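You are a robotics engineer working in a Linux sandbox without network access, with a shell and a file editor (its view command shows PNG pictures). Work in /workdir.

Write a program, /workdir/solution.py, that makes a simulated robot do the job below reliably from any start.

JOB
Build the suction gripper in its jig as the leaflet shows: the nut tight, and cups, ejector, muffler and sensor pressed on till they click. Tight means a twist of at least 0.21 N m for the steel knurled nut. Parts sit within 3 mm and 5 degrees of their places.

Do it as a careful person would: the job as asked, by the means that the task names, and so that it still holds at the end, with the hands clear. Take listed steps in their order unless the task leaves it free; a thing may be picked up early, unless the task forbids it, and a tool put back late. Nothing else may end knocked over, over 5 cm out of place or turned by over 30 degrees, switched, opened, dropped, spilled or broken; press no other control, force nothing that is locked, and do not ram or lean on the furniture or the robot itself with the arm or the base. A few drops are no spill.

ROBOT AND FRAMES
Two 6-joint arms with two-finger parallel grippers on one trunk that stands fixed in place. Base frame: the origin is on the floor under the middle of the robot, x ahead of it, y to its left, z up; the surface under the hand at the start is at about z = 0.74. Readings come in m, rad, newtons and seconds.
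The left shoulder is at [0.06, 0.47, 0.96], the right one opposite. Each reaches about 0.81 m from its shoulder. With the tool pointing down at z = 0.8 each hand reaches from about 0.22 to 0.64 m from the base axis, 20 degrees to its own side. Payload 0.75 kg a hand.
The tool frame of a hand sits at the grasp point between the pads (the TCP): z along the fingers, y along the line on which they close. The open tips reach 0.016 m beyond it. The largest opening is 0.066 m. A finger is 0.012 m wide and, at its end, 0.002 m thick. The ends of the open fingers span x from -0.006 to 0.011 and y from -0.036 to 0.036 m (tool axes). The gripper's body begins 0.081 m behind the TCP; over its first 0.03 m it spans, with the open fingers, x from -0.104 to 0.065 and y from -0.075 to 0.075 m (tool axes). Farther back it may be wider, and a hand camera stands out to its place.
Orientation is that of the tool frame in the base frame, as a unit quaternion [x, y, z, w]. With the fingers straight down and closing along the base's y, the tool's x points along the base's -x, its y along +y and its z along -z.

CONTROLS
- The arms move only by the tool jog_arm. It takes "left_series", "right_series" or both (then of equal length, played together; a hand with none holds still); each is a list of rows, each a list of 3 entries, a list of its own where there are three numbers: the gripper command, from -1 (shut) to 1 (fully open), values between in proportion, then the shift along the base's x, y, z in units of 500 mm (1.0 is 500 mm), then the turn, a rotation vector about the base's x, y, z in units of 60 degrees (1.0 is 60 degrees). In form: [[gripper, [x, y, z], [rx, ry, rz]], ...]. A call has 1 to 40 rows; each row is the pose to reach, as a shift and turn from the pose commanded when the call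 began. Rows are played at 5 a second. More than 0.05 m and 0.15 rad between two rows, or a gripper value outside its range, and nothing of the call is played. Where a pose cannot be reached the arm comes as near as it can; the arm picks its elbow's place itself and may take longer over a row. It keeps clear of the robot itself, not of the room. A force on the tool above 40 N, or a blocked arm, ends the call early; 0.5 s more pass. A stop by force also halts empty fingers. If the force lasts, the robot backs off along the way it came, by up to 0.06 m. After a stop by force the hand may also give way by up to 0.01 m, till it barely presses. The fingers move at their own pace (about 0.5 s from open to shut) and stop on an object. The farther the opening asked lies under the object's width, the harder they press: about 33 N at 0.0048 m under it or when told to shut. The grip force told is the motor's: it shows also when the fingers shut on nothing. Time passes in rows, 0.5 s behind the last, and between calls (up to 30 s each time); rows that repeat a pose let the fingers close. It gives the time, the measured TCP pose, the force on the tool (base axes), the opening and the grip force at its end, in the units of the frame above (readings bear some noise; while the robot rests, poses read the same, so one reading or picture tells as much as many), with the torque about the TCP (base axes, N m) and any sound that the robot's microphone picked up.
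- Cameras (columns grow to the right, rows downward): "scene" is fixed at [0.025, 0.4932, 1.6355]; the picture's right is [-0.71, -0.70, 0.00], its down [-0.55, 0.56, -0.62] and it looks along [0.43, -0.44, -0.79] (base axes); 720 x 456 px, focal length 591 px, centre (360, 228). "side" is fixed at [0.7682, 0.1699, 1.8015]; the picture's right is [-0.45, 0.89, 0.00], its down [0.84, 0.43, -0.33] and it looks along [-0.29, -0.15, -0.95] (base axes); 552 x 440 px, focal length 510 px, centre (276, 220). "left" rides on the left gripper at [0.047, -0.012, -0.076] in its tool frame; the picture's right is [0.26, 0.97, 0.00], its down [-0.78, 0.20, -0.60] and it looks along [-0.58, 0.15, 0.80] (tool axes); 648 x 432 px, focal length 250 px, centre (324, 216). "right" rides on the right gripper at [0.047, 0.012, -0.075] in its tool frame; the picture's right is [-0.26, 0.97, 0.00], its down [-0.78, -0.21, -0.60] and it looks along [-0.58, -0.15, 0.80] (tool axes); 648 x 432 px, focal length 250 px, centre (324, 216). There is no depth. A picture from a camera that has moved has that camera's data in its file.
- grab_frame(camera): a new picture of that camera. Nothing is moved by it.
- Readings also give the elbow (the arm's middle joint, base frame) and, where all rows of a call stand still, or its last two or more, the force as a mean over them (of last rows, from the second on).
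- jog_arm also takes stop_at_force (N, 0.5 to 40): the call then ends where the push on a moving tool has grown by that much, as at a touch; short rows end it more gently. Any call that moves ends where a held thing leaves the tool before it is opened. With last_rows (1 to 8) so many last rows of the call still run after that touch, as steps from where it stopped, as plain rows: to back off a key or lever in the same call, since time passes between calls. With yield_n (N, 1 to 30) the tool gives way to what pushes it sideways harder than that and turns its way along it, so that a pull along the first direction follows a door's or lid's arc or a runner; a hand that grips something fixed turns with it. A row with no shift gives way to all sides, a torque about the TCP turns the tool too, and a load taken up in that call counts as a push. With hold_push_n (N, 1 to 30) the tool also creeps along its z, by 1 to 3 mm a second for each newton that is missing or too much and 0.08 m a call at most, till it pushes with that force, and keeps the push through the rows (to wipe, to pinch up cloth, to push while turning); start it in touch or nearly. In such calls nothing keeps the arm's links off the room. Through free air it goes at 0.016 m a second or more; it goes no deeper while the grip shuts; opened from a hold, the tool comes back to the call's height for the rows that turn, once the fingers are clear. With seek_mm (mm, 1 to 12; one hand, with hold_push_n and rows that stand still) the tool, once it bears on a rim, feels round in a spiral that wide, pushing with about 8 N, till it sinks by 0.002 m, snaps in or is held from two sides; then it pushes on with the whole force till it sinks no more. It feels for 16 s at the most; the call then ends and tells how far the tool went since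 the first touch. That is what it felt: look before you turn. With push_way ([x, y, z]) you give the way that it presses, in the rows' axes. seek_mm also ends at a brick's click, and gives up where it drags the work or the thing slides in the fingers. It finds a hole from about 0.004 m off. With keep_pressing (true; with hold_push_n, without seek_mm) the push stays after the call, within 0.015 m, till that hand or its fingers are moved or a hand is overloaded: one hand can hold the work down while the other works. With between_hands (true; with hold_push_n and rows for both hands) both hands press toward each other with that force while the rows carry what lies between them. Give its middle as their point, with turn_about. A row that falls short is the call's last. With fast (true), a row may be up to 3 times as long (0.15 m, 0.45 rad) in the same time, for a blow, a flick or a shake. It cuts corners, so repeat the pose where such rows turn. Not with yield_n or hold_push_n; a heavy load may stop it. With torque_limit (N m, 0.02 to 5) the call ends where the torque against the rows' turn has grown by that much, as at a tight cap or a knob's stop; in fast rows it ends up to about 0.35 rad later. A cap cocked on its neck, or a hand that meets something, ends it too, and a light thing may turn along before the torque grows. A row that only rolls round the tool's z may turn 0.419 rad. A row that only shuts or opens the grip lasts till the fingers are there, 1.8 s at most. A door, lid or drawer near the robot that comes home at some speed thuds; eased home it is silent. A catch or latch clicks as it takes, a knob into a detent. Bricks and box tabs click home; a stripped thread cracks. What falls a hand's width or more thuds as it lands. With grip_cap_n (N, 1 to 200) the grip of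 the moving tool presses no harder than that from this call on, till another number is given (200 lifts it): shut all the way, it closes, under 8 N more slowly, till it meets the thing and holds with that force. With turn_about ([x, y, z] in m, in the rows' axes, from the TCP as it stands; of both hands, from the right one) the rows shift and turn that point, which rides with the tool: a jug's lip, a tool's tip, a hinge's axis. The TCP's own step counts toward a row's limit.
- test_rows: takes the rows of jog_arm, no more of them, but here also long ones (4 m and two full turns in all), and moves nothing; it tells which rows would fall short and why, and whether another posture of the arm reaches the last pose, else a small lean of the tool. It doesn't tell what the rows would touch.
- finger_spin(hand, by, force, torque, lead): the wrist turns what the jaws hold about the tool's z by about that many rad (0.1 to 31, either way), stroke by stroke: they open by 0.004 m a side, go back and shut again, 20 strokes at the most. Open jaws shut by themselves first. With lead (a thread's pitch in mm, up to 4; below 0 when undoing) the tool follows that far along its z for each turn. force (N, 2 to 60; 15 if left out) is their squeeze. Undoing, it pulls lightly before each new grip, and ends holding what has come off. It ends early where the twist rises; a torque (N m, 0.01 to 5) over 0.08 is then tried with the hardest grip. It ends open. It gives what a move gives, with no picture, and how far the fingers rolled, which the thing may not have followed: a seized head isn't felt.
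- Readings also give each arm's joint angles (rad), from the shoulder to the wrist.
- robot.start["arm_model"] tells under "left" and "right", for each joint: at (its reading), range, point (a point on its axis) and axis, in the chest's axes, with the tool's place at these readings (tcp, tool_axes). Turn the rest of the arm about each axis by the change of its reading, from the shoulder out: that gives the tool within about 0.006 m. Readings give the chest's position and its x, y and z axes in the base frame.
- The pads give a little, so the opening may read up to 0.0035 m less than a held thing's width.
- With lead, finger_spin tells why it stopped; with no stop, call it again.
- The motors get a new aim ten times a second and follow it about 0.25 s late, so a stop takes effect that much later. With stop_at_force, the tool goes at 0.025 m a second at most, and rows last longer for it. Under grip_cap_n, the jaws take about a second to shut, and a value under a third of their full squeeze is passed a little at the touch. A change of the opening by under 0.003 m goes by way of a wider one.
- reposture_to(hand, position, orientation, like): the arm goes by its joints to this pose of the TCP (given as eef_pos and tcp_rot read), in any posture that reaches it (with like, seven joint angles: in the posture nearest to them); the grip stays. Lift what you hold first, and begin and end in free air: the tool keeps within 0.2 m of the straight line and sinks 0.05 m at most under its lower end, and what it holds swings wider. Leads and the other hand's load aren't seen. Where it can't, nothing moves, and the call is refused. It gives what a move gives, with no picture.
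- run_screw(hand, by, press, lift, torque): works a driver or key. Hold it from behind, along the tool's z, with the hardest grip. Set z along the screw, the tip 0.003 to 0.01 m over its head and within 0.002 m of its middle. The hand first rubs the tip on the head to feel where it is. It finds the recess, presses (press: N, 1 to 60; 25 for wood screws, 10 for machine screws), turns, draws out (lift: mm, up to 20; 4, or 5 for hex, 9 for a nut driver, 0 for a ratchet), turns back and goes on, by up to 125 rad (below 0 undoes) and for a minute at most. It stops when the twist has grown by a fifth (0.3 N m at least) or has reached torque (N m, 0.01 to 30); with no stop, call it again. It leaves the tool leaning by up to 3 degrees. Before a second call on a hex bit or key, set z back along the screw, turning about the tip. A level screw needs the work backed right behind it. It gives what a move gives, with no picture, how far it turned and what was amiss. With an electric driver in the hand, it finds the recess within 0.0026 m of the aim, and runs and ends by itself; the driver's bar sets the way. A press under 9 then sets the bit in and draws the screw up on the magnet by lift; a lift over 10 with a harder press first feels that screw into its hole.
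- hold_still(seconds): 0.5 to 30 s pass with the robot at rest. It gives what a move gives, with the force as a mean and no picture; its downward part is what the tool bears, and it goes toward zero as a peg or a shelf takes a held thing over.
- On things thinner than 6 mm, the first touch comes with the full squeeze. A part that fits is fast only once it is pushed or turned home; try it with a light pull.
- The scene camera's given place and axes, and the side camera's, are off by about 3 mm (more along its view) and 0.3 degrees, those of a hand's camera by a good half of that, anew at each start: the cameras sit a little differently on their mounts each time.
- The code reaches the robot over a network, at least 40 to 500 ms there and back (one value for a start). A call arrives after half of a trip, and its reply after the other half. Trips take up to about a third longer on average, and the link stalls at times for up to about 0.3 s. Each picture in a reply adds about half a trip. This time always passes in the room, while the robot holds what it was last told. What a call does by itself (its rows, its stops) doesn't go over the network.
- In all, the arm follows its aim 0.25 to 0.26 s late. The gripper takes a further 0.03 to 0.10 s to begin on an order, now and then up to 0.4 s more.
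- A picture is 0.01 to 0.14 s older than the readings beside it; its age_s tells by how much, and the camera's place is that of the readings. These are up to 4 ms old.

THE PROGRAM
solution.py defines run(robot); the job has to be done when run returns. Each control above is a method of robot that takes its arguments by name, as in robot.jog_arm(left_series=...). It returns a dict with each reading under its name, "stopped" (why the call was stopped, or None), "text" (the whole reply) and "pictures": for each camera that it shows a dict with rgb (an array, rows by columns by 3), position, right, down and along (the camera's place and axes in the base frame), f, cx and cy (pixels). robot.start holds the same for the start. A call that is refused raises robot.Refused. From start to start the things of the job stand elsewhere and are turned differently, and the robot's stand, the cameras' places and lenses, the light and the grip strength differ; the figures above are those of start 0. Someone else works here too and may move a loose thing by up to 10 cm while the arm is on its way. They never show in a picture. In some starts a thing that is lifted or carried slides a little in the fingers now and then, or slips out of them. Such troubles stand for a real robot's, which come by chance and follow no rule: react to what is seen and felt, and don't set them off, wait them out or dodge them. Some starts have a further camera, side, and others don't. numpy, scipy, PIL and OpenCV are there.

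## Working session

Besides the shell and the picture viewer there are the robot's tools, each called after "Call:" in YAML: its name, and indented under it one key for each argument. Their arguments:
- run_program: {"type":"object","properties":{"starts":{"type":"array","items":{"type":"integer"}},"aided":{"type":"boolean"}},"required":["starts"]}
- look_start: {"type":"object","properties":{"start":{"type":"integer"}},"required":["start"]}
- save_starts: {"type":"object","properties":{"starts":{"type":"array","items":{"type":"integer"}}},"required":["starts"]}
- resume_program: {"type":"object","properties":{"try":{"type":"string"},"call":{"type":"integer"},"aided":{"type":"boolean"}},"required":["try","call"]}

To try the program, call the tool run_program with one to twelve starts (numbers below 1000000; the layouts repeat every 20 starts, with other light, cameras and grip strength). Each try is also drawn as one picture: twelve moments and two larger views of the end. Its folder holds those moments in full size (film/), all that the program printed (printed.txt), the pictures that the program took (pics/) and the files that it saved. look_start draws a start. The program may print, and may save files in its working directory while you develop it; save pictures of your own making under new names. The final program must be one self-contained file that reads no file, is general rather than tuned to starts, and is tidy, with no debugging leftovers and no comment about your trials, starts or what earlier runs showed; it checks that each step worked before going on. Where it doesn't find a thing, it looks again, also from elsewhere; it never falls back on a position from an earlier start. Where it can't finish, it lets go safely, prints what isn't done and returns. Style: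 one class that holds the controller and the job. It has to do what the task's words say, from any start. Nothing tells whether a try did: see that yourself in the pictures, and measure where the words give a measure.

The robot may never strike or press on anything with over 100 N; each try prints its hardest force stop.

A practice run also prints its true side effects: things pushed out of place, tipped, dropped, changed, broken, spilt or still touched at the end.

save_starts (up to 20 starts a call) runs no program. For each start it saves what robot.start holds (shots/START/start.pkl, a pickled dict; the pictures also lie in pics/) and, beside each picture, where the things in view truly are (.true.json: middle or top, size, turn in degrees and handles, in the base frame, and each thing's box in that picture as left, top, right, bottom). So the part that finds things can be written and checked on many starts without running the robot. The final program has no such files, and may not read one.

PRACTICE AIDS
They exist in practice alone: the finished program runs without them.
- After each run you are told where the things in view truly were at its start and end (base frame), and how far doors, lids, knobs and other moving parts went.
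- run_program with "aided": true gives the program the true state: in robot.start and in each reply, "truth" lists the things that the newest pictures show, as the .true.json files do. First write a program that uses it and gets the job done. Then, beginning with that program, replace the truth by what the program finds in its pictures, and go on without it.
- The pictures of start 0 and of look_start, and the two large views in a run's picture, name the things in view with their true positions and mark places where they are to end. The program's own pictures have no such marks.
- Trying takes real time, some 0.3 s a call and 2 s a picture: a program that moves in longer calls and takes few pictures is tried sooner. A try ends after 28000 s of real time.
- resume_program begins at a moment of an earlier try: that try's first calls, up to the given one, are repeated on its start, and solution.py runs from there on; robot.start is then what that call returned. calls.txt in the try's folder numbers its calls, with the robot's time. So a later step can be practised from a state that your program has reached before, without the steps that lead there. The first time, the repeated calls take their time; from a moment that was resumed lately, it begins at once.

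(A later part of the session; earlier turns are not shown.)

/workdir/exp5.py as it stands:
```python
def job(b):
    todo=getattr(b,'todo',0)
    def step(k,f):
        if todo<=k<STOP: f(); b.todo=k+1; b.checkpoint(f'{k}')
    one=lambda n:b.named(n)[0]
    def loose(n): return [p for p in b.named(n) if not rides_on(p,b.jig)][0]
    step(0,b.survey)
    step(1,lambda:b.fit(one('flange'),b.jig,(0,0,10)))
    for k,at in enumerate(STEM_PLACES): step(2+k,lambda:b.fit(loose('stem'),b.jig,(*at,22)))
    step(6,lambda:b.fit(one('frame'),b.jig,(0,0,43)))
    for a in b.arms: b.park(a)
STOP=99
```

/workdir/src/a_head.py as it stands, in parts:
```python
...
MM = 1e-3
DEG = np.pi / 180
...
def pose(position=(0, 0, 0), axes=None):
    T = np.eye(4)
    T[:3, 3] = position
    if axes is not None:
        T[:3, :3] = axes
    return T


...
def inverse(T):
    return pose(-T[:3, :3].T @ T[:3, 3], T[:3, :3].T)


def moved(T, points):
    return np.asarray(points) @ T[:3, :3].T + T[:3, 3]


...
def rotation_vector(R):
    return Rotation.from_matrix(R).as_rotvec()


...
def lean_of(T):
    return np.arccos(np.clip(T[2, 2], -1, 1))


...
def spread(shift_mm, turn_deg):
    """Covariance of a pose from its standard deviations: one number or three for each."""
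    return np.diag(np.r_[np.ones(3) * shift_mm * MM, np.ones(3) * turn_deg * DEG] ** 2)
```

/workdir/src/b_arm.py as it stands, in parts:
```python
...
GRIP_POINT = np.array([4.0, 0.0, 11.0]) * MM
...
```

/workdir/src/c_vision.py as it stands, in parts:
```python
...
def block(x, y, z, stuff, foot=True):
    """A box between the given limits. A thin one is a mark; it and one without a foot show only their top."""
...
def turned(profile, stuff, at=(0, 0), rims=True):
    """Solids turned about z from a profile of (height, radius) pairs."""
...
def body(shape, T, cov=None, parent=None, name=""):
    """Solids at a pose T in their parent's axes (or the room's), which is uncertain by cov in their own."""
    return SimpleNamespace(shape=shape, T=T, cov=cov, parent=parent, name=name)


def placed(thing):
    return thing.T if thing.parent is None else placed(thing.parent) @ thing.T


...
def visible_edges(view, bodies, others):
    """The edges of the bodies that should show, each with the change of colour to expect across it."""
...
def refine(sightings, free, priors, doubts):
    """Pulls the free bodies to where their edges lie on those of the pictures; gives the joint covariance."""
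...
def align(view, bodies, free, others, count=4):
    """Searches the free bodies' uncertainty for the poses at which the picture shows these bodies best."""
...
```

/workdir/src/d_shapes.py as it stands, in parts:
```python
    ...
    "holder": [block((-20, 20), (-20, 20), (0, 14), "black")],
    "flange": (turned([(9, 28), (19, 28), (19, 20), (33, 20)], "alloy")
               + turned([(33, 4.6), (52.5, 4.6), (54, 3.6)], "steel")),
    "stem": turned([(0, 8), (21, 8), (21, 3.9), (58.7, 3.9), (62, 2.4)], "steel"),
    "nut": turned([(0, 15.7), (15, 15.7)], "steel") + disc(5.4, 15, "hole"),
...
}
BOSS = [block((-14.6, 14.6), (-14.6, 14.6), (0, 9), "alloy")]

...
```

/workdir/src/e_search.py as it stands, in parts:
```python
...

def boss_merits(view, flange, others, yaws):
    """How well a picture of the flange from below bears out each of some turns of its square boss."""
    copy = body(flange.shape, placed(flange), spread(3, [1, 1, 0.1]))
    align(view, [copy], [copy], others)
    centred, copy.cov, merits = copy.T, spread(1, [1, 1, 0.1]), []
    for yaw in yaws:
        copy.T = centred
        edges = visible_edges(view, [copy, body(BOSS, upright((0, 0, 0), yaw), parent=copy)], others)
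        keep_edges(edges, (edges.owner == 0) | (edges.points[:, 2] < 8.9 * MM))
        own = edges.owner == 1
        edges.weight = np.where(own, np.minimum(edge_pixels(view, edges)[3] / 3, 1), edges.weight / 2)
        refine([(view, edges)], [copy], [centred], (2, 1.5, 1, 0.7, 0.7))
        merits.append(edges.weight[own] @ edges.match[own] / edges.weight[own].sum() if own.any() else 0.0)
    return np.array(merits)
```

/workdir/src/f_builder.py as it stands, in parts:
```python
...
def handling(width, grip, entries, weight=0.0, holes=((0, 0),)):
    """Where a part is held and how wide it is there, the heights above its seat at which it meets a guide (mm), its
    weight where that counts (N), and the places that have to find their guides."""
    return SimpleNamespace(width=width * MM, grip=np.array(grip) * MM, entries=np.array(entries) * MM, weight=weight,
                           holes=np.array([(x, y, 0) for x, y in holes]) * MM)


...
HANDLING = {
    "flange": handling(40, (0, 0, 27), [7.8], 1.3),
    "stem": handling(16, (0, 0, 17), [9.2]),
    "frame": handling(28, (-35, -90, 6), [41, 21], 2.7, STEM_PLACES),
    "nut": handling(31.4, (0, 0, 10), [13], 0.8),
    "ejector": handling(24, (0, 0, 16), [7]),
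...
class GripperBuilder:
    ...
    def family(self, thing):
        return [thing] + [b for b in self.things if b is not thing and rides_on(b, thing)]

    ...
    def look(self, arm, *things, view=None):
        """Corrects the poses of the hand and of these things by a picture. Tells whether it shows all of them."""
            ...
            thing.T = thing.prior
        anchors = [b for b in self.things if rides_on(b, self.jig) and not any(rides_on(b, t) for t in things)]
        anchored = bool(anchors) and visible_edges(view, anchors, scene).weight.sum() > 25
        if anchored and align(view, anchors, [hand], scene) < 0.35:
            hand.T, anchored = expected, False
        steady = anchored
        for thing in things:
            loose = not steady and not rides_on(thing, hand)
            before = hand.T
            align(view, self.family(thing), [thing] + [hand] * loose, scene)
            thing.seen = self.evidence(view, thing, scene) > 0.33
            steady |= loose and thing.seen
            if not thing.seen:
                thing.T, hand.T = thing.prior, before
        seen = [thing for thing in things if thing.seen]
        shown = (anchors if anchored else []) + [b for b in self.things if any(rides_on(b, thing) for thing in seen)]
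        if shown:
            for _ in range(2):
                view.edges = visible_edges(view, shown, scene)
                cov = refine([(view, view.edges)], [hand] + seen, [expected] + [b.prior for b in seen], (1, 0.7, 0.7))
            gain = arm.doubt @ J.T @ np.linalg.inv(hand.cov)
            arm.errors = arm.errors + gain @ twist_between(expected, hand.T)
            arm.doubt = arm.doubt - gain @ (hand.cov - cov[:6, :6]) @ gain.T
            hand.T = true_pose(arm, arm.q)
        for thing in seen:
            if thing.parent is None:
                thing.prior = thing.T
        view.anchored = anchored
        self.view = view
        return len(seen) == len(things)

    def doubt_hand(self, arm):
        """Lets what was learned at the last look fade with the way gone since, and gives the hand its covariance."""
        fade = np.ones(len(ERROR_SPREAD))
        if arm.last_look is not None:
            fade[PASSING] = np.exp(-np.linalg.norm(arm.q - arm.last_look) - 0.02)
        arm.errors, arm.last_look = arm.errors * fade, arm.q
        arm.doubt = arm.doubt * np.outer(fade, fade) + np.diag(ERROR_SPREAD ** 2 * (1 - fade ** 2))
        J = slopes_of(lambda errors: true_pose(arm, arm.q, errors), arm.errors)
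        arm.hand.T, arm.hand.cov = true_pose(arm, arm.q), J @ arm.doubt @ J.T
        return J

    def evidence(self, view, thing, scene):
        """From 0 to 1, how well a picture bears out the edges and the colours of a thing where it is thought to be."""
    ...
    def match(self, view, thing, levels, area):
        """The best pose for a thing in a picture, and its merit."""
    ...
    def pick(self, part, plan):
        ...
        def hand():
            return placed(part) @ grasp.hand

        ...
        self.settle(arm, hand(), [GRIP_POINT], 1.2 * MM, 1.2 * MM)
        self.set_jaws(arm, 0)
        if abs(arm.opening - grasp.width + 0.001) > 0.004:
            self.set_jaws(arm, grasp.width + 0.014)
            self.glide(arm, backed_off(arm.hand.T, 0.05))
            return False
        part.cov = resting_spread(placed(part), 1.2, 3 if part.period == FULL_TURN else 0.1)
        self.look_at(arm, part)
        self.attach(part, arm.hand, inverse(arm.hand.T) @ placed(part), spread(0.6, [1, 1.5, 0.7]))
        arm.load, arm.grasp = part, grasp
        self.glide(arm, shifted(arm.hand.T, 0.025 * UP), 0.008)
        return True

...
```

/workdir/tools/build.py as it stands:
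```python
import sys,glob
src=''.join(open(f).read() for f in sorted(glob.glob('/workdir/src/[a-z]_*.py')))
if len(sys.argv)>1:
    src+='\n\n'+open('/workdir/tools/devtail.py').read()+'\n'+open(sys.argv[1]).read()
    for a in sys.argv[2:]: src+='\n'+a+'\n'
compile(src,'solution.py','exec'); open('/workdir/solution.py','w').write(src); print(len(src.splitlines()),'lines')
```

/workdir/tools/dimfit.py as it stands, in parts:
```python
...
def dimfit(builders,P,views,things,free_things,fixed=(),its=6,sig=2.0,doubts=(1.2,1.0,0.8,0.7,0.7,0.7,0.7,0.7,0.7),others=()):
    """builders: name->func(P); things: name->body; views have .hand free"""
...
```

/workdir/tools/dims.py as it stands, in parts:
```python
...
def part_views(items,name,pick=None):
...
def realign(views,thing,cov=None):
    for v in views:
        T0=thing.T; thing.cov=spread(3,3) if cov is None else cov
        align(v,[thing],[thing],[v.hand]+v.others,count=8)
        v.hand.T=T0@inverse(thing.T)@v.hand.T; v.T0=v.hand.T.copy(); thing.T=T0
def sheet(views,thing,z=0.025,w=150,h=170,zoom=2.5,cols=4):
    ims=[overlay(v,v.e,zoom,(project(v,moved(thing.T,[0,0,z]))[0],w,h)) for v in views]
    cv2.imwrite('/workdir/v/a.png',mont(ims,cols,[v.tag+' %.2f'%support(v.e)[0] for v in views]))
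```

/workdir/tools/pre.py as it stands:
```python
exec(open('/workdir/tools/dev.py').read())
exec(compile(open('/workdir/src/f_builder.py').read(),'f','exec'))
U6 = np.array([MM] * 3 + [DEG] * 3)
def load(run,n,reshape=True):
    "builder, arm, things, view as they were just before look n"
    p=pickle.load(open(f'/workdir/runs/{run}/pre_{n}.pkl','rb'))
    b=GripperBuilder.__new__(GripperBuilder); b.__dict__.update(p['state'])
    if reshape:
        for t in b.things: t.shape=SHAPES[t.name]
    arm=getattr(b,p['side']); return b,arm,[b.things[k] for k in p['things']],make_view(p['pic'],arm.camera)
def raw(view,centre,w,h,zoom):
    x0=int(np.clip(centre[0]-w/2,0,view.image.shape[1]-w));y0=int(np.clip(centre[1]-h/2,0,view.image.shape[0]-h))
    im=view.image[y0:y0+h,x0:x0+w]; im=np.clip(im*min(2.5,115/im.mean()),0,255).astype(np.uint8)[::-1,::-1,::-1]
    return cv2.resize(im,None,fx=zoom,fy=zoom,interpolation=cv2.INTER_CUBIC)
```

```bash
cd /workdir; grep -n "look\|stem " runs/016_start12/log.txt | awk '/look/{l=$0} /stem/{print substr(l,1,22), substr($0,1,150)}' | head -60
```

```text
79:70 look right anch  82:route left stem 5.6 relay tilt [13.81 14.  ] heading [-24.51 -60.  ] to [380.  -0. 740.] cpu 0.7
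85:74 look left anch h 87:       stem ok [0.74 0.58] v0.9 moved [ 0.17  0.01 -0.    0.03 -0.02  0.  ] at [659.   276.28 747.61] true [643. 289. 779.] yaw 10.0 tilt 0 d [-16.
89:76 look left  hand  91:       stem ok [0.84 0.5 ] v0.9 moved [ 0.2   0.    0.02  0.11  0.01 -0.  ] at [658.67 276.14 747.63] true [643. 289. 779.] yaw 10.0 tilt 0 d [-15.
93:78 look left  hand  95:       stem ok [0.8  0.54] v0.9 moved [ 0.25  0.01  0.08  0.12  0.05 -0.  ] at [658.52 275.99 747.66] true [643. 289. 779.] yaw 10.0 tilt 0 d [-15.
98:81 look left  hand  100:       stem ok [0.81 0.56] v0.9 moved [0.26 0.25 0.08 0.02 0.02 0.  ] at [658.7 276.2 747.7] true [643. 289. 779.] yaw 10.0 tilt 0 d [-15.86  12.7
105:86 look left anch  106:       stem ok [0.88 0.47] v1.0 moved [ 0.52  0.36  0.39  0.55 -1.17  0.  ] at [378.32   2.61 769.64] true [383.  -4. 803.] yaw -25.0 tilt 0 d [ 5
111:92 look left anch  112:       stem ok [0.85 0.41] v1.0 moved [-0.91 -1.25 -0.04 -0.01 -0.05  0.  ] at [378.51   0.96 739.96] true [385.  -6. 771.] yaw -25.0 tilt 0 d [ 6
111:92 look left anch  113:route right stem 1.3 final tilt [25.98 26.  ] heading [45.   40.51] to [554.66 -67.24 762.  ] cpu 0.4
117:96 look right anch 118:       stem ok [0.83 0.46] v1.0 moved [-0.3  -0.58 -0.03  0.03 -0.04 -0.  ] at [378.71   0.34 739.93] true [385.  -6. 771.] yaw -25.0 tilt 0 d [ 6
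120:98 look right anch 121:       stem ok [0.82 0.5 ] v1.0 moved [ 0.09  0.24 -0.08  0.06 -0.05 -0.  ] at [378.61   0.57 739.86] true [385.  -6. 771.] yaw -25.0 tilt 0 d [ 6
124:101 look right anc 125:       stem ok [0.8  0.59] v1.0 moved [ 0.31  0.17 -0.13  0.06 -0.02 -0.  ] at [378.7    0.91 739.73] true [385.  -6. 771.] yaw -25.0 tilt 0 d [ 6
132:108 look right anc 133:       stem ok [0.84 0.56] v1.0 moved [ 0.39 -1.06 -0.01 -0.04  0.    0.  ] at [379.72   0.44 739.72] true [386.  -7. 771.] yaw -25.0 tilt 0 d [ 6
137:112 look right anc 138:       stem ok [0.9  0.73] v1.0 moved [ 0.19 -0.05 -0.13 -0.05 -0.6   0.  ] at [549.52 -75.97 806.68] true [561. -69. 840.] yaw -30.0 tilt 0 d [12
140:114 look right anc 141:       stem ok [0.88 0.68] v1.0 moved [-0.01  0.01 -0.21  0.01 -0.23 -0.  ] at [555.31 -66.82 777.34] true [566. -60. 810.] yaw -30.0 tilt 1 d [10
145:118 look right anc 146:       stem ok [0.88 0.66] v1.0 moved [-0.1   0.02 -0.11 -0.02 -0.28  0.  ] at [554.89 -67.52 771.51] true [566. -61. 804.] yaw -30.0 tilt 0 d [11
150:123 look right anc 151:       stem ok [0.82 0.65] v0.9 moved [-0.36  0.15 -2.14  0.08  0.08 -0.  ] at [554.28 -67.36 759.86] true [566. -60. 793.] yaw -30.0 tilt 0 d [11
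150:123 look right anc 153:route left stem 3.4 final tilt [33.74 34.  ] heading [ -9.65 -49.49] to [492.85 -62.38 762.  ] cpu 0.2
157:128 look left  han 159:       stem ok [0.85 0.45] v0.9 moved [ 0.38 -0.05  0.02 -0.    0.01  0.  ] at [654.03 330.3  747.53] true [635. 343. 779.] yaw 10.0 tilt 0 d [-19
161:130 look left  han 163:       stem ok [0.86 0.5 ] v0.9 moved [ 0.26  0.01  0.02 -0.08  0.   -0.  ] at [653.97 330.37 747.53] true [635. 343. 779.] yaw 10.0 tilt 0 d [-19
165:132 look left  han 167:       stem ok [0.86 0.55] v0.9 moved [ 0.15  0.02  0.09 -0.12 -0.02  0.  ] at [653.58 330.25 747.69] true [635. 343. 779.] yaw 10.0 tilt 0 d [-18
170:135 look left  han 172:       stem ok [0.84 0.57] v0.9 moved [ 0.16 -0.51  0.07 -0.08 -0.01 -0.  ] at [653.54 329.75 747.73] true [634. 342. 779.] yaw 10.0 tilt 0 d [-19
177:140 look left anch 178:       stem ok [0.85 0.61] v1.0 moved [ 0.42 -0.15  0.44 -0.44  0.5   0.  ] at [484.7  -54.87 806.71] true [495. -52. 840.] yaw -30.0 tilt 0 d [9.
180:142 look left anch 181:       stem ok [0.85 0.62] v1.0 moved [ 0.41 -0.17  0.38 -0.51  0.84  0.  ] at [493.14 -63.8  775.9 ] true [504. -61. 809.] yaw -31.0 tilt 1 d [10
188:149 look left anch 189:       stem ok [0.85 0.61] v1.0 moved [ 0.45 -0.05  0.32 -0.4   0.88  0.  ] at [492.33 -62.96 773.83] true [503. -60. 807.] yaw -31.0 tilt 1 d [10
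193:154 look left anch 194:       stem ok [0.86 0.58] v0.8 moved [-0.23 -0.31 -1.85 -0.07  0.07  0.  ] at [492.46 -62.41 760.15] true [504. -60. 793.] yaw -31.0 tilt 0 d [11
193:154 look left anch 196:route left stem 1.0 final tilt [17.88 18.  ] heading [ -9.45 -34.49] to [585.7  110.88 762.  ] cpu 0.2
200:159 look left  han 202:       stem ok [0.82 0.47] v0.9 moved [ 0.24  0.17  0.   -0.01 -0.03 -0.  ] at [648.14 384.67 747.63] true [625. 397. 779.] yaw 10.0 tilt 0 d [-23
204:161 look left  han 206:       stem ok [0.85 0.45] v0.9 moved [ 0.48  0.1   0.07 -0.03  0.03 -0.  ] at [648.39 384.78 747.62] true [625. 397. 779.] yaw 10.0 tilt 0 d [-23
208:163 look left  han 210:       stem ok [0.83 0.52] v0.9 moved [ 0.16 -0.07  0.08 -0.05  0.02  0.  ] at [648.14 384.96 747.6 ] true [625. 397. 779.] yaw 10.0 tilt 0 d [-23
214:167 look left  han 216:       stem ok [0.83 0.58] v0.9 moved [ 0.02 -0.11  0.   -0.03 -0.03 -0.  ] at [648.04 384.9  747.53] true [625. 397. 779.] yaw 10.0 tilt 0 d [-23
220:171 look left anch 221:       stem ok [0.89 0.67] v1.0 moved [ 0.78  0.18  0.91  0.13 -0.58 -0.  ] at [581.7  112.39 807.39] true [578. 121. 840.] yaw -15.0 tilt 0 d [-3
223:173 look left anch 224:       stem ok [0.88 0.71] v1.0 moved [ 0.49  0.07  0.93  0.01 -0.36 -0.  ] at [586.67 110.25 775.14] true [584. 120. 808.] yaw -15.0 tilt 0 d [-2
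226:175 look left anch 227:       stem ok [0.88 0.7 ] v1.0 moved [ 0.5   0.08  0.91  0.02 -0.36 -0.  ] at [585.79 110.83 772.65] true [583. 120. 806.] yaw -15.0 tilt 0 d [-2
231:180 look left anch 232:       stem ok [0.86 0.66] v0.9 moved [-0.01  0.   -2.17  0.09 -0.3  -0.  ] at [585.69 110.89 759.83] true [583. 120. 793.] yaw -15.0 tilt 0 d [-2
231:180 look left anch 234:route left stem 0.2 final tilt [ 9.86 10.  ] heading [ -9.33 -34.49] to [489.99 118.4  762.  ] cpu 0.1
238:185 look left  han 240:       stem ok [0.77 0.53] v0.9 moved [-0.02  0.09 -0.01 -0.03 -0.06 -0.  ] at [642.47 439.32 747.49] true [615. 451. 779.] yaw 10.0 tilt 0 d [-27
242:187 look left  han 244:       stem ok [0.81 0.47] v0.9 moved [ 0.13  0.14  0.   -0.06 -0.04 -0.  ] at [642.56 439.17 747.46] true [615. 451. 779.] yaw 10.0 tilt 0 d [-27
246:189 look left  han 248:       stem ok [0.79 0.54] v0.9 moved [ 0.08  0.13  0.04 -0.07 -0.01  0.  ] at [642.59 439.48 747.4 ] true [615. 451. 779.] yaw 10.0 tilt 0 d [-27
251:192 look left  han 253:       stem ok [0.84 0.63] v0.9 moved [ 0.6  -0.1   0.04 -0.02 -0.02 -0.  ] at [642.93 439.07 747.29] true [616. 451. 779.] yaw 10.0 tilt 0 d [-27
257:196 look left anch 258:       stem ok [0.86 0.54] v1.0 moved [ 0.56  0.11  0.22  0.25 -1.19  0.  ] at [486.19 119.18 809.78] true [483. 121. 842.] yaw -15.0 tilt 1 d [-2
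260:198 look left anch 261:       stem ok [0.9 0.6] v1.0 moved [ 0.41  0.05  0.34  0.19 -1.09  0.  ] at [490.17 117.98 777.29] true [488. 120. 810.] yaw -15.0 tilt 1 d [-2.1
263:200 look left anch 264:       stem ok [0.9  0.57] v1.0 moved [ 0.43  0.07  0.33  0.21 -1.13  0.  ] at [490.16 118.01 772.03] true [488. 119. 804.] yaw -15.0 tilt 1 d [-2
268:205 look left anch 269:       stem ok [0.72 0.52] v0.9 moved [ 0.11 -0.02 -2.04  0.08  0.03 -0.  ] at [490.07 118.32 759.96] true [487. 120. 793.] yaw -15.0 tilt 0 d [-3
```

```bash
cd /workdir; cat > /tmp/f3.py <<'E'
exec(open('/workdir/tools/dims.py').read())
items=[('016_start12',n) for n in (76,78,86,92,98,101,130,132,140,171,196,189)]
V=part_views(items,'stem')
def st(P): return turned([(0,P['r']-P['c0']),(P['c0'],P['r']),(P['z1']-P['c1'],P['r']),(P['z1'],P['r']-P['c1']),(P['z1'],P['rs']),(P['z3'],P['rs']),(62,P['rt'])],'steel')
P=dict(r=8,c0=1,z1=22,c1=1.0,rs=3.9,z3=58.7,rt=2.4)
t=body(st(P),pose((0,0,1.0)),name='stem')
for k in range(2):
    realign(V,t,spread(1.5,1.5)); P=dimfit({'stem':st},P,V,{'f':t},[],its=8)
sheet(V,t,z=0.03,w=110,h=190,zoom=2.2,cols=6)
E
python3 /tmp/f3.py
```

```text
r=7.91(0.09) c0=0.81(0.74) z1=21.78(0.48) c1=0.97(0.05) rs=3.93(0.05) z3=59.34(0.11) rt=2.16(0.07)
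r=7.90(0.09) c0=0.73(0.74) z1=21.56(0.48) c1=0.97(0.05) rs=3.93(0.05) z3=59.27(0.10) rt=2.14(0.07)
```

View /workdir/v/a.png

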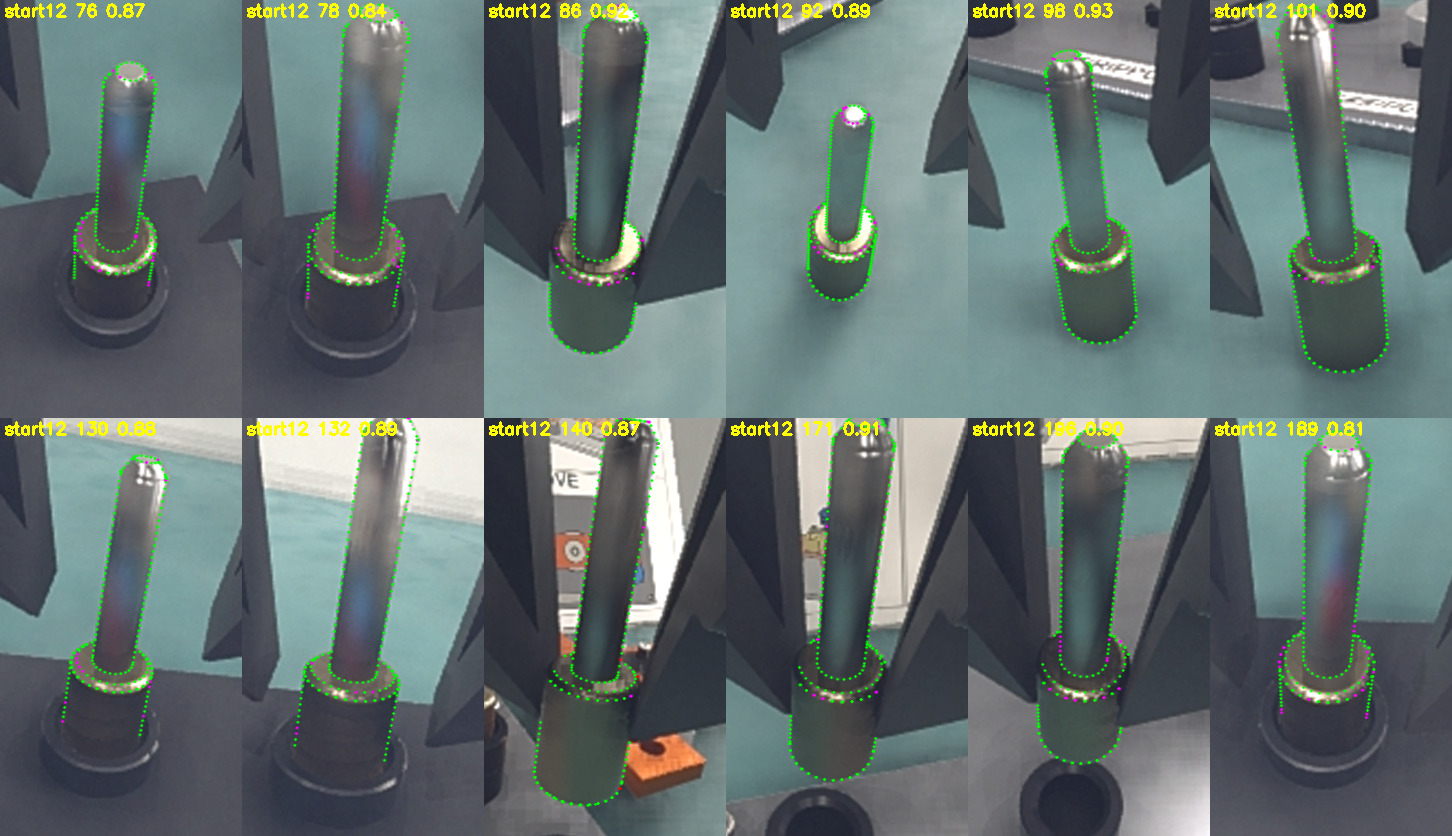

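```bash
cd /workdir; python3 - <<'E'
import re
p='src/d_shapes.py'; s=open(p).read()
s=s.replace('''    "flange": (turned([(9, 28), (19, 28), (19, 20), (33, 20)], "alloy")
               + turned([(33, 4.6), (52.5, 4.6), (54, 3.6)], "steel")),
    "stem": turned([(0, 8), (21, 8), (21, 3.9), (58.7, 3.9), (62, 2.4)], "steel"),''','''    "flange": (turned([(9, 28), (19, 28), (20, 27), (20, 20), (33, 20), (34, 19)], "alloy")
               + turned([(34, 4.7), (52.3, 4.7), (54, 3.9)], "steel")),
    "stem": turned([(0, 7.2), (1, 8), (21, 8), (22, 7), (22, 3.95), (59.3, 3.95), (62, 2.2)], "steel"),''')
s=s.replace('BOSS = [block((-14.6, 14.6), (-14.6, 14.6), (0, 9), "alloy")]','BOSS = [block((-14.6, 14.6), (-14.6, 14.6), (0, 8), "alloy")]')
open(p,'w').write(s)
p='src/e_search.py'; s=open(p).read()
s=s.replace('edges.points[:, 2] < 8.9 * MM','edges.points[:, 2] < 7.9 * MM')
s=s.replace('''def boss_merits(''','''def held_spread(T, shift_mm, turn_deg):
    """Covariance, in its own axes, of a thing in the hand that may slide between the pads and pivot on them."""
    grip = inverse(T) @ pose(GRIP_POINT)
    axes = np.kron(np.eye(2), grip[:3, :3])
    axes[:3, 3:] = np.cross(grip[:3, 3], grip[:3, :3].T).T
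    return axes @ spread([shift_mm, 0.4, shift_mm], [0.7, turn_deg, 0.7]) @ axes.T


def boss_merits(''')
open(p,'w').write(s)
p='src/f_builder.py'; s=open(p).read()
s=s.replace('''            before = hand.T
            align(view, self.family(thing), [thing] + [hand] * loose, scene)
''','''            before = hand.T
            if thing.parent is hand:
                self.track(view, thing, scene)
            else:
                align(view, self.family(thing), [thing] + [hand] * loose, scene)
''')
s=s.replace('''    def doubt_hand(self, arm):''','''    def track(self, view, part, scene):
        """Finds the load in the fingers: where it was, unless the picture speaks plainly for a slide."""
        fits = []
        for shift_mm, turn_deg, count in ((0.6, 1.2, 2), (3.5, 6, 8)):
            part.T, part.cov = part.prior, held_spread(part.prior, shift_mm, turn_deg)
            align(view, [part], [part], scene, count)
            refine([(view, visible_edges(view, [part], scene))], [part], [part.prior], (1, 0.7, 0.7))
            fits.append((self.evidence(view, part, scene), part.T))
        (stayed, part.T), (slid, T) = fits
        part.fits = (stayed, slid)
        if slid > max(stayed + 0.04, 0.33):
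            part.T = part.prior = T
        part.cov = held_spread(part.prior, 0.6, 1.2)

    def doubt_hand(self, arm):''')
s=s.replace('"flange": handling(40, (0, 0, 27), [7.8], 1.3)','"flange": handling(40, (0, 0, 27), [8], 1.3)')
s=s.replace('"stem": handling(16, (0, 0, 17), [9.2])','"stem": handling(16, (0, 0, 17), [10])')
s=s.replace('[41, 21]','[40, 20]').replace('"nut": handling(31.4, (0, 0, 10), [13]','"nut": handling(31.4, (0, 0, 10), [12]')
open(p,'w').write(s)
E
cat > /tmp/t1.py <<'E'
exec(open('/workdir/tools/pre.py').read())
import re,sys,time
for run in sys.argv[1:]:
    L=open(f'runs/{run}/log.txt').read().split('\n'); prior=None
    for k,l in enumerate(L):
        m=re.match(r'(\d+) look',l)
        if not m: continue
        n=int(m.group(1)); b,arm,th,view=load(run,n)
        if not arm.load or arm.load not in th: prior=None; continue
        part=arm.load
        if prior is not None: part.prior=prior
        p0=part.prior; t=time.time()
        b.look(arm,*th,view=view); prior=part.prior
        G=pose(GRIP_POINT); d=inverse(G)@part.T@inverse(p0)@G
        tr=re.search(r'true (\[.*?\]) yaw (\S+) tilt (\d+)',L[k+1])
        print(run,n,part.name,np.round(part.fits,2),'SLID' if prior is not p0 else '    ',np.r_[d[:3,3]*1e3,rotation_vector(d[:3,:3])/DEG].round(1),'z %.1f lean %.1f'%(moved(placed(part),[0,0,{'flange':.027,'stem':.031,'frame':.0075}[part.name]])[2]*1e3,lean_of(placed(part))/DEG),tr.groups() if tr else '', '%.1fs'%(time.time()-t))
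E
python3 /tmp/t1.py 021_start3 021_start12 016_start12
```

```text
021_start3 62 flange [0.49 0.62] SLID [ 2.6 -0.4 -2.5  0.3 -0.5 -0.3] z 823.1 lean 0.8 ('[517.  29. 823.]', '90.0', '0') 0.6s
021_start3 64 flange [0.64 0.64]      [ 0.  -0.1 -0.  -0.1  0.1  0.1] z 789.8 lean 0.7 ('[530.  30. 790.]', '90.0', '1') 0.6s
021_start3 69 flange [0.65 0.64]      [ 0.  -0.1  0.  -0.1  0.1  0.1] z 789.2 lean 0.3 ('[531.  29. 789.]', '91.0', '1') 0.5s
021_start3 72 flange [0.65 0.65]      [ 0.  -0.1  0.1 -0.1  0.1  0.1] z 787.4 lean 1.0 ('[534.  30. 787.]', '90.0', '1') 0.5s
021_start3 75 flange [0.66 0.66]      [ 0.  -0.1  0.2  0.   2.7 -0. ] z 784.4 lean 1.8 ('[534.  29. 784.]', '91.0', '2') 0.6s
021_start3 77 flange [0.67 0.68]      [ 0.  -0.   0.2  0.   2.9 -0. ] z 785.4 lean 0.1 ('[531.  30. 785.]', '91.0', '0') 0.5s
021_start3 80 flange [0.68 0.69]      [ 0.  -0.   0.2  0.   2.9 -0. ] z 787.0 lean 0.6 ('[530.  30. 787.]', '91.0', '1') 0.5s
021_start3 82 flange [0.68 0.68]      [ 0.  -0.   0.2  0.   2.9 -0. ] z 787.5 lean 0.6 ('[531.  30. 787.]', '91.0', '1') 0.5s
021_start3 84 flange [0.66 0.67]      [ 0.1 -0.1  0.2  0.1  4.7 -0.1] z 784.7 lean 1.3 ('[533.  29. 785.]', '91.0', '2') 0.5s
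021_start3 86 flange [0.64 0.64]      [ 0.1 -0.1  0.2  0.1  4.8 -0.1] z 787.9 lean 4.9 ('[533.  30. 788.]', '92.0', '6') 0.5s
021_start3 88 flange [0.63 0.63]      [ 0.1 -0.1  0.2  0.1  4.8 -0.1] z 787.9 lean 5.3 ('[533.  29. 788.]', '92.0', '6') 0.5s
021_start3 90 flange [0.35 0.64] SLID [ 0.3 -0.1  0.5  0.6 11.  -0.5] z 782.2 lean 10.4 ('[536.  30. 782.]', '93.0', '11') 0.5s
021_start12 59 flange [0.32 0.78] SLID [ 2.4  0.1  4.4 -0.  -2.7  0. ] z 818.2 lean 2.9 ('[534.  18. 818.]', '91.0', '3') 0.5s
021_start12 61 flange [0.81 0.81]      [ 0.  -0.   0.1 -0.1  0.   0. ] z 785.9 lean 1.5 ('[536.  32. 786.]', '91.0', '2') 0.6s
021_start12 66 flange [0.8 0.8]      [ 0.  -0.   0.1 -0.1 -0.3  0. ] z 785.5 lean 1.4 ('[537.  32. 785.]', '91.0', '1') 0.5s
021_start12 71 flange [0.79 0.79]      [ 0.  -0.   0.1  0.  -0.8 -0. ] z 782.2 lean 4.6 ('[534.  28. 782.]', '91.0', '4') 0.6s
021_start12 75 flange [0.82 0.83]      [-0.2 -0.  -0.2 -0.1  3.8  0.1] z 785.5 lean 4.2 ('[537.  33. 785.]', '91.0', '5') 0.5s
021_start12 77 flange [0.83 0.83]      [-0.2 -0.1 -0.2 -0.1  3.6  0.1] z 780.5 lean 3.2 ('[535.  31. 780.]', '91.0', '4') 0.6s
021_start12 82 flange [0.81 0.81]      [-0.1 -0.  -0.2  0.1  1.9 -0.1] z 786.2 lean 2.2 ('[536.  31. 786.]', '91.0', '2') 0.5s
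021_start12 84 flange [0.79 0.79]      [-0.1 -0.  -0.2  0.1  1.8 -0. ] z 778.0 lean 2.1 ('[536.  31. 778.]', '91.0', '2') 0.5s
016_start12 60 flange [0.79 0.79]      [ 0.7 -0.   1.   0.   0.3 -0. ] z 821.4 lean 0.5 ('[526.  24. 821.]', '0.0', '1') 0.6s
016_start12 62 flange [0.77 0.77]      [ 0.7 -0.   0.9  0.   0.3 -0. ] z 788.4 lean 0.7 ('[534.  29. 788.]', '0.0', '1') 0.6s
016_start12 65 flange [0.77 0.78]      [ 0.7 -0.   0.9 -0.   0.2  0. ] z 787.9 lean 0.8 ('[535.  30. 788.]', '0.0', '1') 0.5s
016_start12 86 stem [0.62 0.62]      [-0.1  0.2 -0.1 -0.3 -0.1  0.1] z 800.7 lean 0.1 ('[383.  -4. 803.]', '-25.0', '0') 0.4s
016_start12 112 stem [0.79 0.79]      [ 0.5  0.   0.1 -0.1  0.3  0. ] z 838.2 lean 0.3 ('[561. -69. 840.]', '-30.0', '0') 0.5s
016_start12 114 stem [0.76 0.76]      [ 0.7  0.1  0.2 -0.1  0.7  0.1] z 809.0 lean 1.1 ('[566. -60. 810.]', '-30.0', '1') 0.5s
016_start12 118 stem [0.75 0.75]      [ 0.6  0.1  0.2 -0.1  0.8  0.1] z 803.1 lean 0.6 ('[566. -61. 804.]', '-30.0', '0') 0.5s
016_start12 140 stem [0.68 0.68]      [-0.  -0.2 -0.2  0.4  0.5 -0.3] z 838.8 lean 0.8 ('[495. -52. 840.]', '-30.0', '0') 0.6s
016_start12 142 stem [0.69 0.69]      [-0.  -0.1 -0.2  0.4  0.8 -0.2] z 807.9 lean 0.5 ('[504. -61. 809.]', '-31.0', '1') 0.5s
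016_start12 149 stem [0.68 0.68]      [-0.  -0.1 -0.2  0.3  0.8 -0.2] z 805.6 lean 0.4 ('[503. -60. 807.]', '-31.0', '1') 0.5s
016_start12 171 stem [0.71 0.71]      [-0.5  0.1 -0.6  0.1  0.4 -0. ] z 839.5 lean 0.1 ('[578. 121. 840.]', '-15.0', '0') 0.5s
016_start12 173 stem [0.77 0.77]      [-0.3  0.  -0.7  0.2  0.7 -0. ] z 807.2 lean 1.0 ('[584. 120. 808.]', '-15.0', '0') 0.4s
016_start12 175 stem [0.77 0.77]      [-0.3  0.  -0.7  0.2  0.7 -0.1] z 804.6 lean 1.1 ('[583. 120. 806.]', '-15.0', '0') 0.4s
016_start12 196 stem [0.64 0.64]      [-0.2  0.   0.1 -0.  -0.1  0. ] z 842.1 lean 0.3 ('[483. 121. 842.]', '-15.0', '1') 0.5s
016_start12 198 stem [0.71 0.71]      [-0.  -0.  -0.1  0.  -0.1 -0. ] z 809.2 lean 0.9 ('[488. 120. 810.]', '-15.0', '1') 0.4s
016_start12 200 stem [0.69 0.69]      [-0.  -0.  -0.1  0.  -0.2 -0. ] z 803.3 lean 1.0 ('[488. 119. 804.]', '-15.0', '1') 0.4s
016_start12 223 frame [0.73 0.73]      [-0.1 -0.   0.2 -0.  -0.   0. ] z 868.6 lean 0.3 ('[528.  29. 870.]', '0.0', '1') 0.6s
016_start12 225 frame [0.72 0.73]      [-0.1 -0.   0.1 -0.   0.  -0. ] z 832.2 lean 0.5 ('[533.  30. 834.]', '0.0', '1') 0.5s
016_start12 227 frame [0.71 0.72]      [-0.1 -0.   0.1 -0.   0.1 -0. ] z 836.2 lean 0.6 ('[533.  31. 838.]', '0.0', '1') 0.5s
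016_start12 234 frame [0.72 0.7 ]      [-0.1 -0.   0.1  0.   0.2 -0.1] z 834.1 lean 0.7 ('[533.  31. 836.]', '0.0', '1') 0.5s
016_start12 236 frame [0.7  0.72]      [-0.1 -0.   0.1  0.   0.1 -0.1] z 835.9 lean 0.5 ('[534.  31. 837.]', '1.0', '1') 0.4s
```

```bash
cd /workdir; python3 - <<'E'
p='src/f_builder.py'; s=open(p).read()
s=s.replace('''            if thing.parent is None:
                thing.prior = thing.T
''','''            if thing.parent is None or thing.parent is hand:
                thing.prior = thing.T
''')
s=s.replace("inverse(arm.hand.T) @ placed(part), spread(0.6, [1, 1.5, 0.7]))","inverse(arm.hand.T) @ placed(part), None)")
open(p,'w').write(s)
E
sed -i 's/(0,0,43)/(0,0,44)/' exp5.py; python3 tools/build.py exp5.py
```

```text
1621 lines
```

Call:
run_program:
  starts: [3,12,1]
  aided: true

```text
start 3: the program ran to its end; ended at 125 s after 56 calls; force stops 0; side effects: tool flange is still touched; picture: runs/022_start3/film.png
truly, at the start (base frame, m): round tool flange middle [0.399, -0.139, 0.767], turned -58.0 degrees; orange gripper frame middle [0.63, -0.214, 0.761], turned -75.0 degrees; steel cup stem middle [0.53, 0.381, 0.779], turned -86.0 degrees; red spring sleeve middle [0.471, 0.378, 0.758], turned -86.0 degrees; steel cup stem middle [0.534, 0.327, 0.779], turned -86.0 degrees; red spring sleeve middle [0.474, 0.323, 0.758], turned -86.0 degrees; steel cup stem middle [0.538, 0.272, 0.779], turned -86.0 degrees; red spring sleeve middle [0.478, 0.268, 0.758], turned -86.0 degrees; steel cup stem middle [0.541, 0.217, 0.779], turned -86.0 degrees; red spring sleeve middle [0.481, 0.213, 0.758], turned -86.0 degrees; blue suction cup middle [0.411, 0.374, 0.764], turned -86.0 degrees; blue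 suction cup middle [0.414, 0.319, 0.764], turned -86.0 degrees; blue suction cup middle [0.418, 0.264, 0.764], turned -86.0 degrees; blue suction cup middle [0.421, 0.209, 0.764], turned -86.0 degrees; steel knurled nut middle [0.489, -0.233, 0.747], turned -94.0 degrees; black vacuum ejector middle [0.378, -0.301, 0.752], turned -67.0 degrees
truly, at the end (base frame, m): round tool flange middle [0.466, 0.036, 0.925], turned -85.0 degrees; orange gripper frame middle [0.63, -0.214, 0.761], turned -75.0 degrees; steel cup stem middle [0.53, 0.381, 0.779], turned -86.0 degrees; red spring sleeve middle [0.471, 0.378, 0.758], turned -86.0 degrees; steel cup stem middle [0.534, 0.327, 0.779], turned -86.0 degrees; red spring sleeve middle [0.474, 0.323, 0.758], turned -86.0 degrees; steel cup stem middle [0.538, 0.272, 0.779], turned -86.0 degrees; red spring sleeve middle [0.478, 0.268, 0.758], turned -86.0 degrees; steel cup stem middle [0.541, 0.217, 0.779], turned -86.0 degrees; red spring sleeve middle [0.481, 0.213, 0.758], turned -86.0 degrees; blue suction cup middle [0.411, 0.374, 0.764], turned -86.0 degrees; blue suction cup middle [0.414, 0.319, 0.764], turned -86.0 degrees; blue suction cup middle [0.418, 0.264, 0.764], turned -86.0 degrees; blue suction cup middle [0.421, 0.209, 0.764], turned -86.0 degrees; steel knurled nut middle [0.489, -0.233, 0.747], turned -94.0 degrees; black vacuum ejector middle [0.378, -0.301, 0.752], turned -67.0 degrees
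                                            ~~~~~~~^~~~~~~~~~
ValueError: matmul: Input operand 1 does not have enough dimensions (has 0, gufunc core with signature (n?,k),(k,m?)->(n?,m?) requires 1)

calls 56

start 12: the program ran to its end; ended at 145 s after 60 calls; force stops 0; side effects: tool flange is still touched; picture: runs/022_start12/film.png
truly, at the start (base frame, m): round tool flange middle [0.482, -0.16, 0.767], turned -104.0 degrees; orange gripper frame middle [0.594, -0.211, 0.761], turned -90.0 degrees; steel cup stem middle [0.615, 0.451, 0.779], turned -80.0 degrees; red spring sleeve middle [0.556, 0.441, 0.758], turned -80.0 degrees; steel cup stem middle [0.624, 0.397, 0.779], turned -80.0 degrees; red spring sleeve middle [0.565, 0.387, 0.758], turned -80.0 degrees; steel cup stem middle [0.634, 0.343, 0.779], turned -80.0 degrees; red spring sleeve middle [0.575, 0.333, 0.758], turned -80.0 degrees; steel cup stem middle [0.643, 0.289, 0.779], turned -80.0 degrees; red spring sleeve middle [0.584, 0.278, 0.758], turned -80.0 degrees; blue suction cup middle [0.497, 0.431, 0.764], turned -80.0 degrees; blue suction cup middle [0.506, 0.376, 0.764], turned -80.0 degrees; blue suction cup middle [0.516, 0.322, 0.764], turned -80.0 degrees; blue suction cup middle [0.525, 0.268, 0.764], turned -80.0 degrees; steel knurled nut middle [0.402, -0.146, 0.747], turned -114.0 degrees; black vacuum ejector middle [0.459, -0.229, 0.752], turned -87.0 degrees
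truly, at the end (base frame, m): round tool flange middle [0.48, -0.038, 0.927], turned 12.0 degrees; orange gripper frame middle [0.594, -0.211, 0.761], turned -90.0 degrees; steel cup stem middle [0.615, 0.451, 0.779], turned -80.0 degrees; red spring sleeve middle [0.556, 0.441, 0.758], turned -80.0 degrees; steel cup stem middle [0.624, 0.397, 0.779], turned -80.0 degrees; red spring sleeve middle [0.565, 0.387, 0.758], turned -80.0 degrees; steel cup stem middle [0.634, 0.343, 0.779], turned -80.0 degrees; red spring sleeve middle [0.575, 0.333, 0.758], turned -80.0 degrees; steel cup stem middle [0.643, 0.289, 0.779], turned -80.0 degrees; red spring sleeve middle [0.584, 0.278, 0.758], turned -80.0 degrees; blue suction cup middle [0.497, 0.431, 0.764], turned -80.0 degrees; blue suction cup middle [0.506, 0.376, 0.764], turned -80.0 degrees; blue suction cup middle [0.516, 0.322, 0.764], turned -80.0 degrees; blue suction cup middle [0.525, 0.268, 0.764], turned -80.0 degrees; steel knurled nut middle [0.402, -0.146, 0.747], turned -114.0 degrees; black vacuum ejector middle [0.459, -0.229, 0.752], turned -87.0 degrees
                                            ~~~~~~~^~~~~~~~~~
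ValueError: matmul: Input operand 1 does not have enough dimensions (has 0, gufunc core with signature (n?,k),(k,m?)->(n?,m?) requires 1)

calls 60

start 1: the program ran to its end; ended at 122 s after 55 calls; force stops 0; side effects: tool flange is still touched; picture: runs/022_start1/film.png
truly, at the start (base frame, m): round tool flange middle [0.401, -0.138, 0.767], turned -86.0 degrees; orange gripper frame middle [0.625, -0.195, 0.761], turned -100.0 degrees; steel cup stem middle [0.563, 0.404, 0.779], turned -91.0 degrees; red spring sleeve middle [0.503, 0.405, 0.758], turned -91.0 degrees; steel cup stem middle [0.561, 0.349, 0.779], turned -91.0 degrees; red spring sleeve middle [0.501, 0.35, 0.758], turned -91.0 degrees; steel cup stem middle [0.56, 0.294, 0.779], turned -91.0 degrees; red spring sleeve middle [0.5, 0.295, 0.758], turned -91.0 degrees; steel cup stem middle [0.558, 0.239, 0.779], turned -91.0 degrees; red spring sleeve middle [0.498, 0.24, 0.758], turned -91.0 degrees; blue suction cup middle [0.443, 0.407, 0.764], turned -91.0 degrees; blue suction cup middle [0.441, 0.352, 0.764], turned -91.0 degrees; blue suction cup middle [0.44, 0.297, 0.764], turned -91.0 degrees; blue suction cup middle [0.439, 0.242, 0.764], turned -91.0 degrees; steel knurled nut middle [0.403, -0.248, 0.747], turned -81.0 degrees; black vacuum ejector middle [0.431, -0.309, 0.752], turned -128.0 degrees
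truly, at the end (base frame, m): round tool flange middle [0.473, 0.033, 0.929], turned -114.0 degrees; orange gripper frame middle [0.625, -0.195, 0.761], turned -100.0 degrees; steel cup stem middle [0.563, 0.404, 0.779], turned -91.0 degrees; red spring sleeve middle [0.503, 0.405, 0.758], turned -91.0 degrees; steel cup stem middle [0.561, 0.349, 0.779], turned -91.0 degrees; red spring sleeve middle [0.501, 0.35, 0.758], turned -91.0 degrees; steel cup stem middle [0.56, 0.294, 0.779], turned -91.0 degrees; red spring sleeve middle [0.5, 0.295, 0.758], turned -91.0 degrees; steel cup stem middle [0.558, 0.239, 0.779], turned -91.0 degrees; red spring sleeve middle [0.498, 0.24, 0.758], turned -91.0 degrees; blue suction cup middle [0.443, 0.407, 0.764], turned -91.0 degrees; blue suction cup middle [0.441, 0.352, 0.764], turned -91.0 degrees; blue suction cup middle [0.44, 0.297, 0.764], turned -91.0 degrees; blue suction cup middle [0.439, 0.242, 0.764], turned -91.0 degrees; steel knurled nut middle [0.403, -0.248, 0.747], turned -81.0 degrees; black vacuum ejector middle [0.431, -0.309, 0.752], turned -128.0 degrees
                                            ~~~~~~~^~~~~~~~~~
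ValueError: matmul: Input operand 1 does not have enough dimensions (has 0, gufunc core with signature (n?,k),(k,m?)->(n?,m?) requires 1)

calls 55
```

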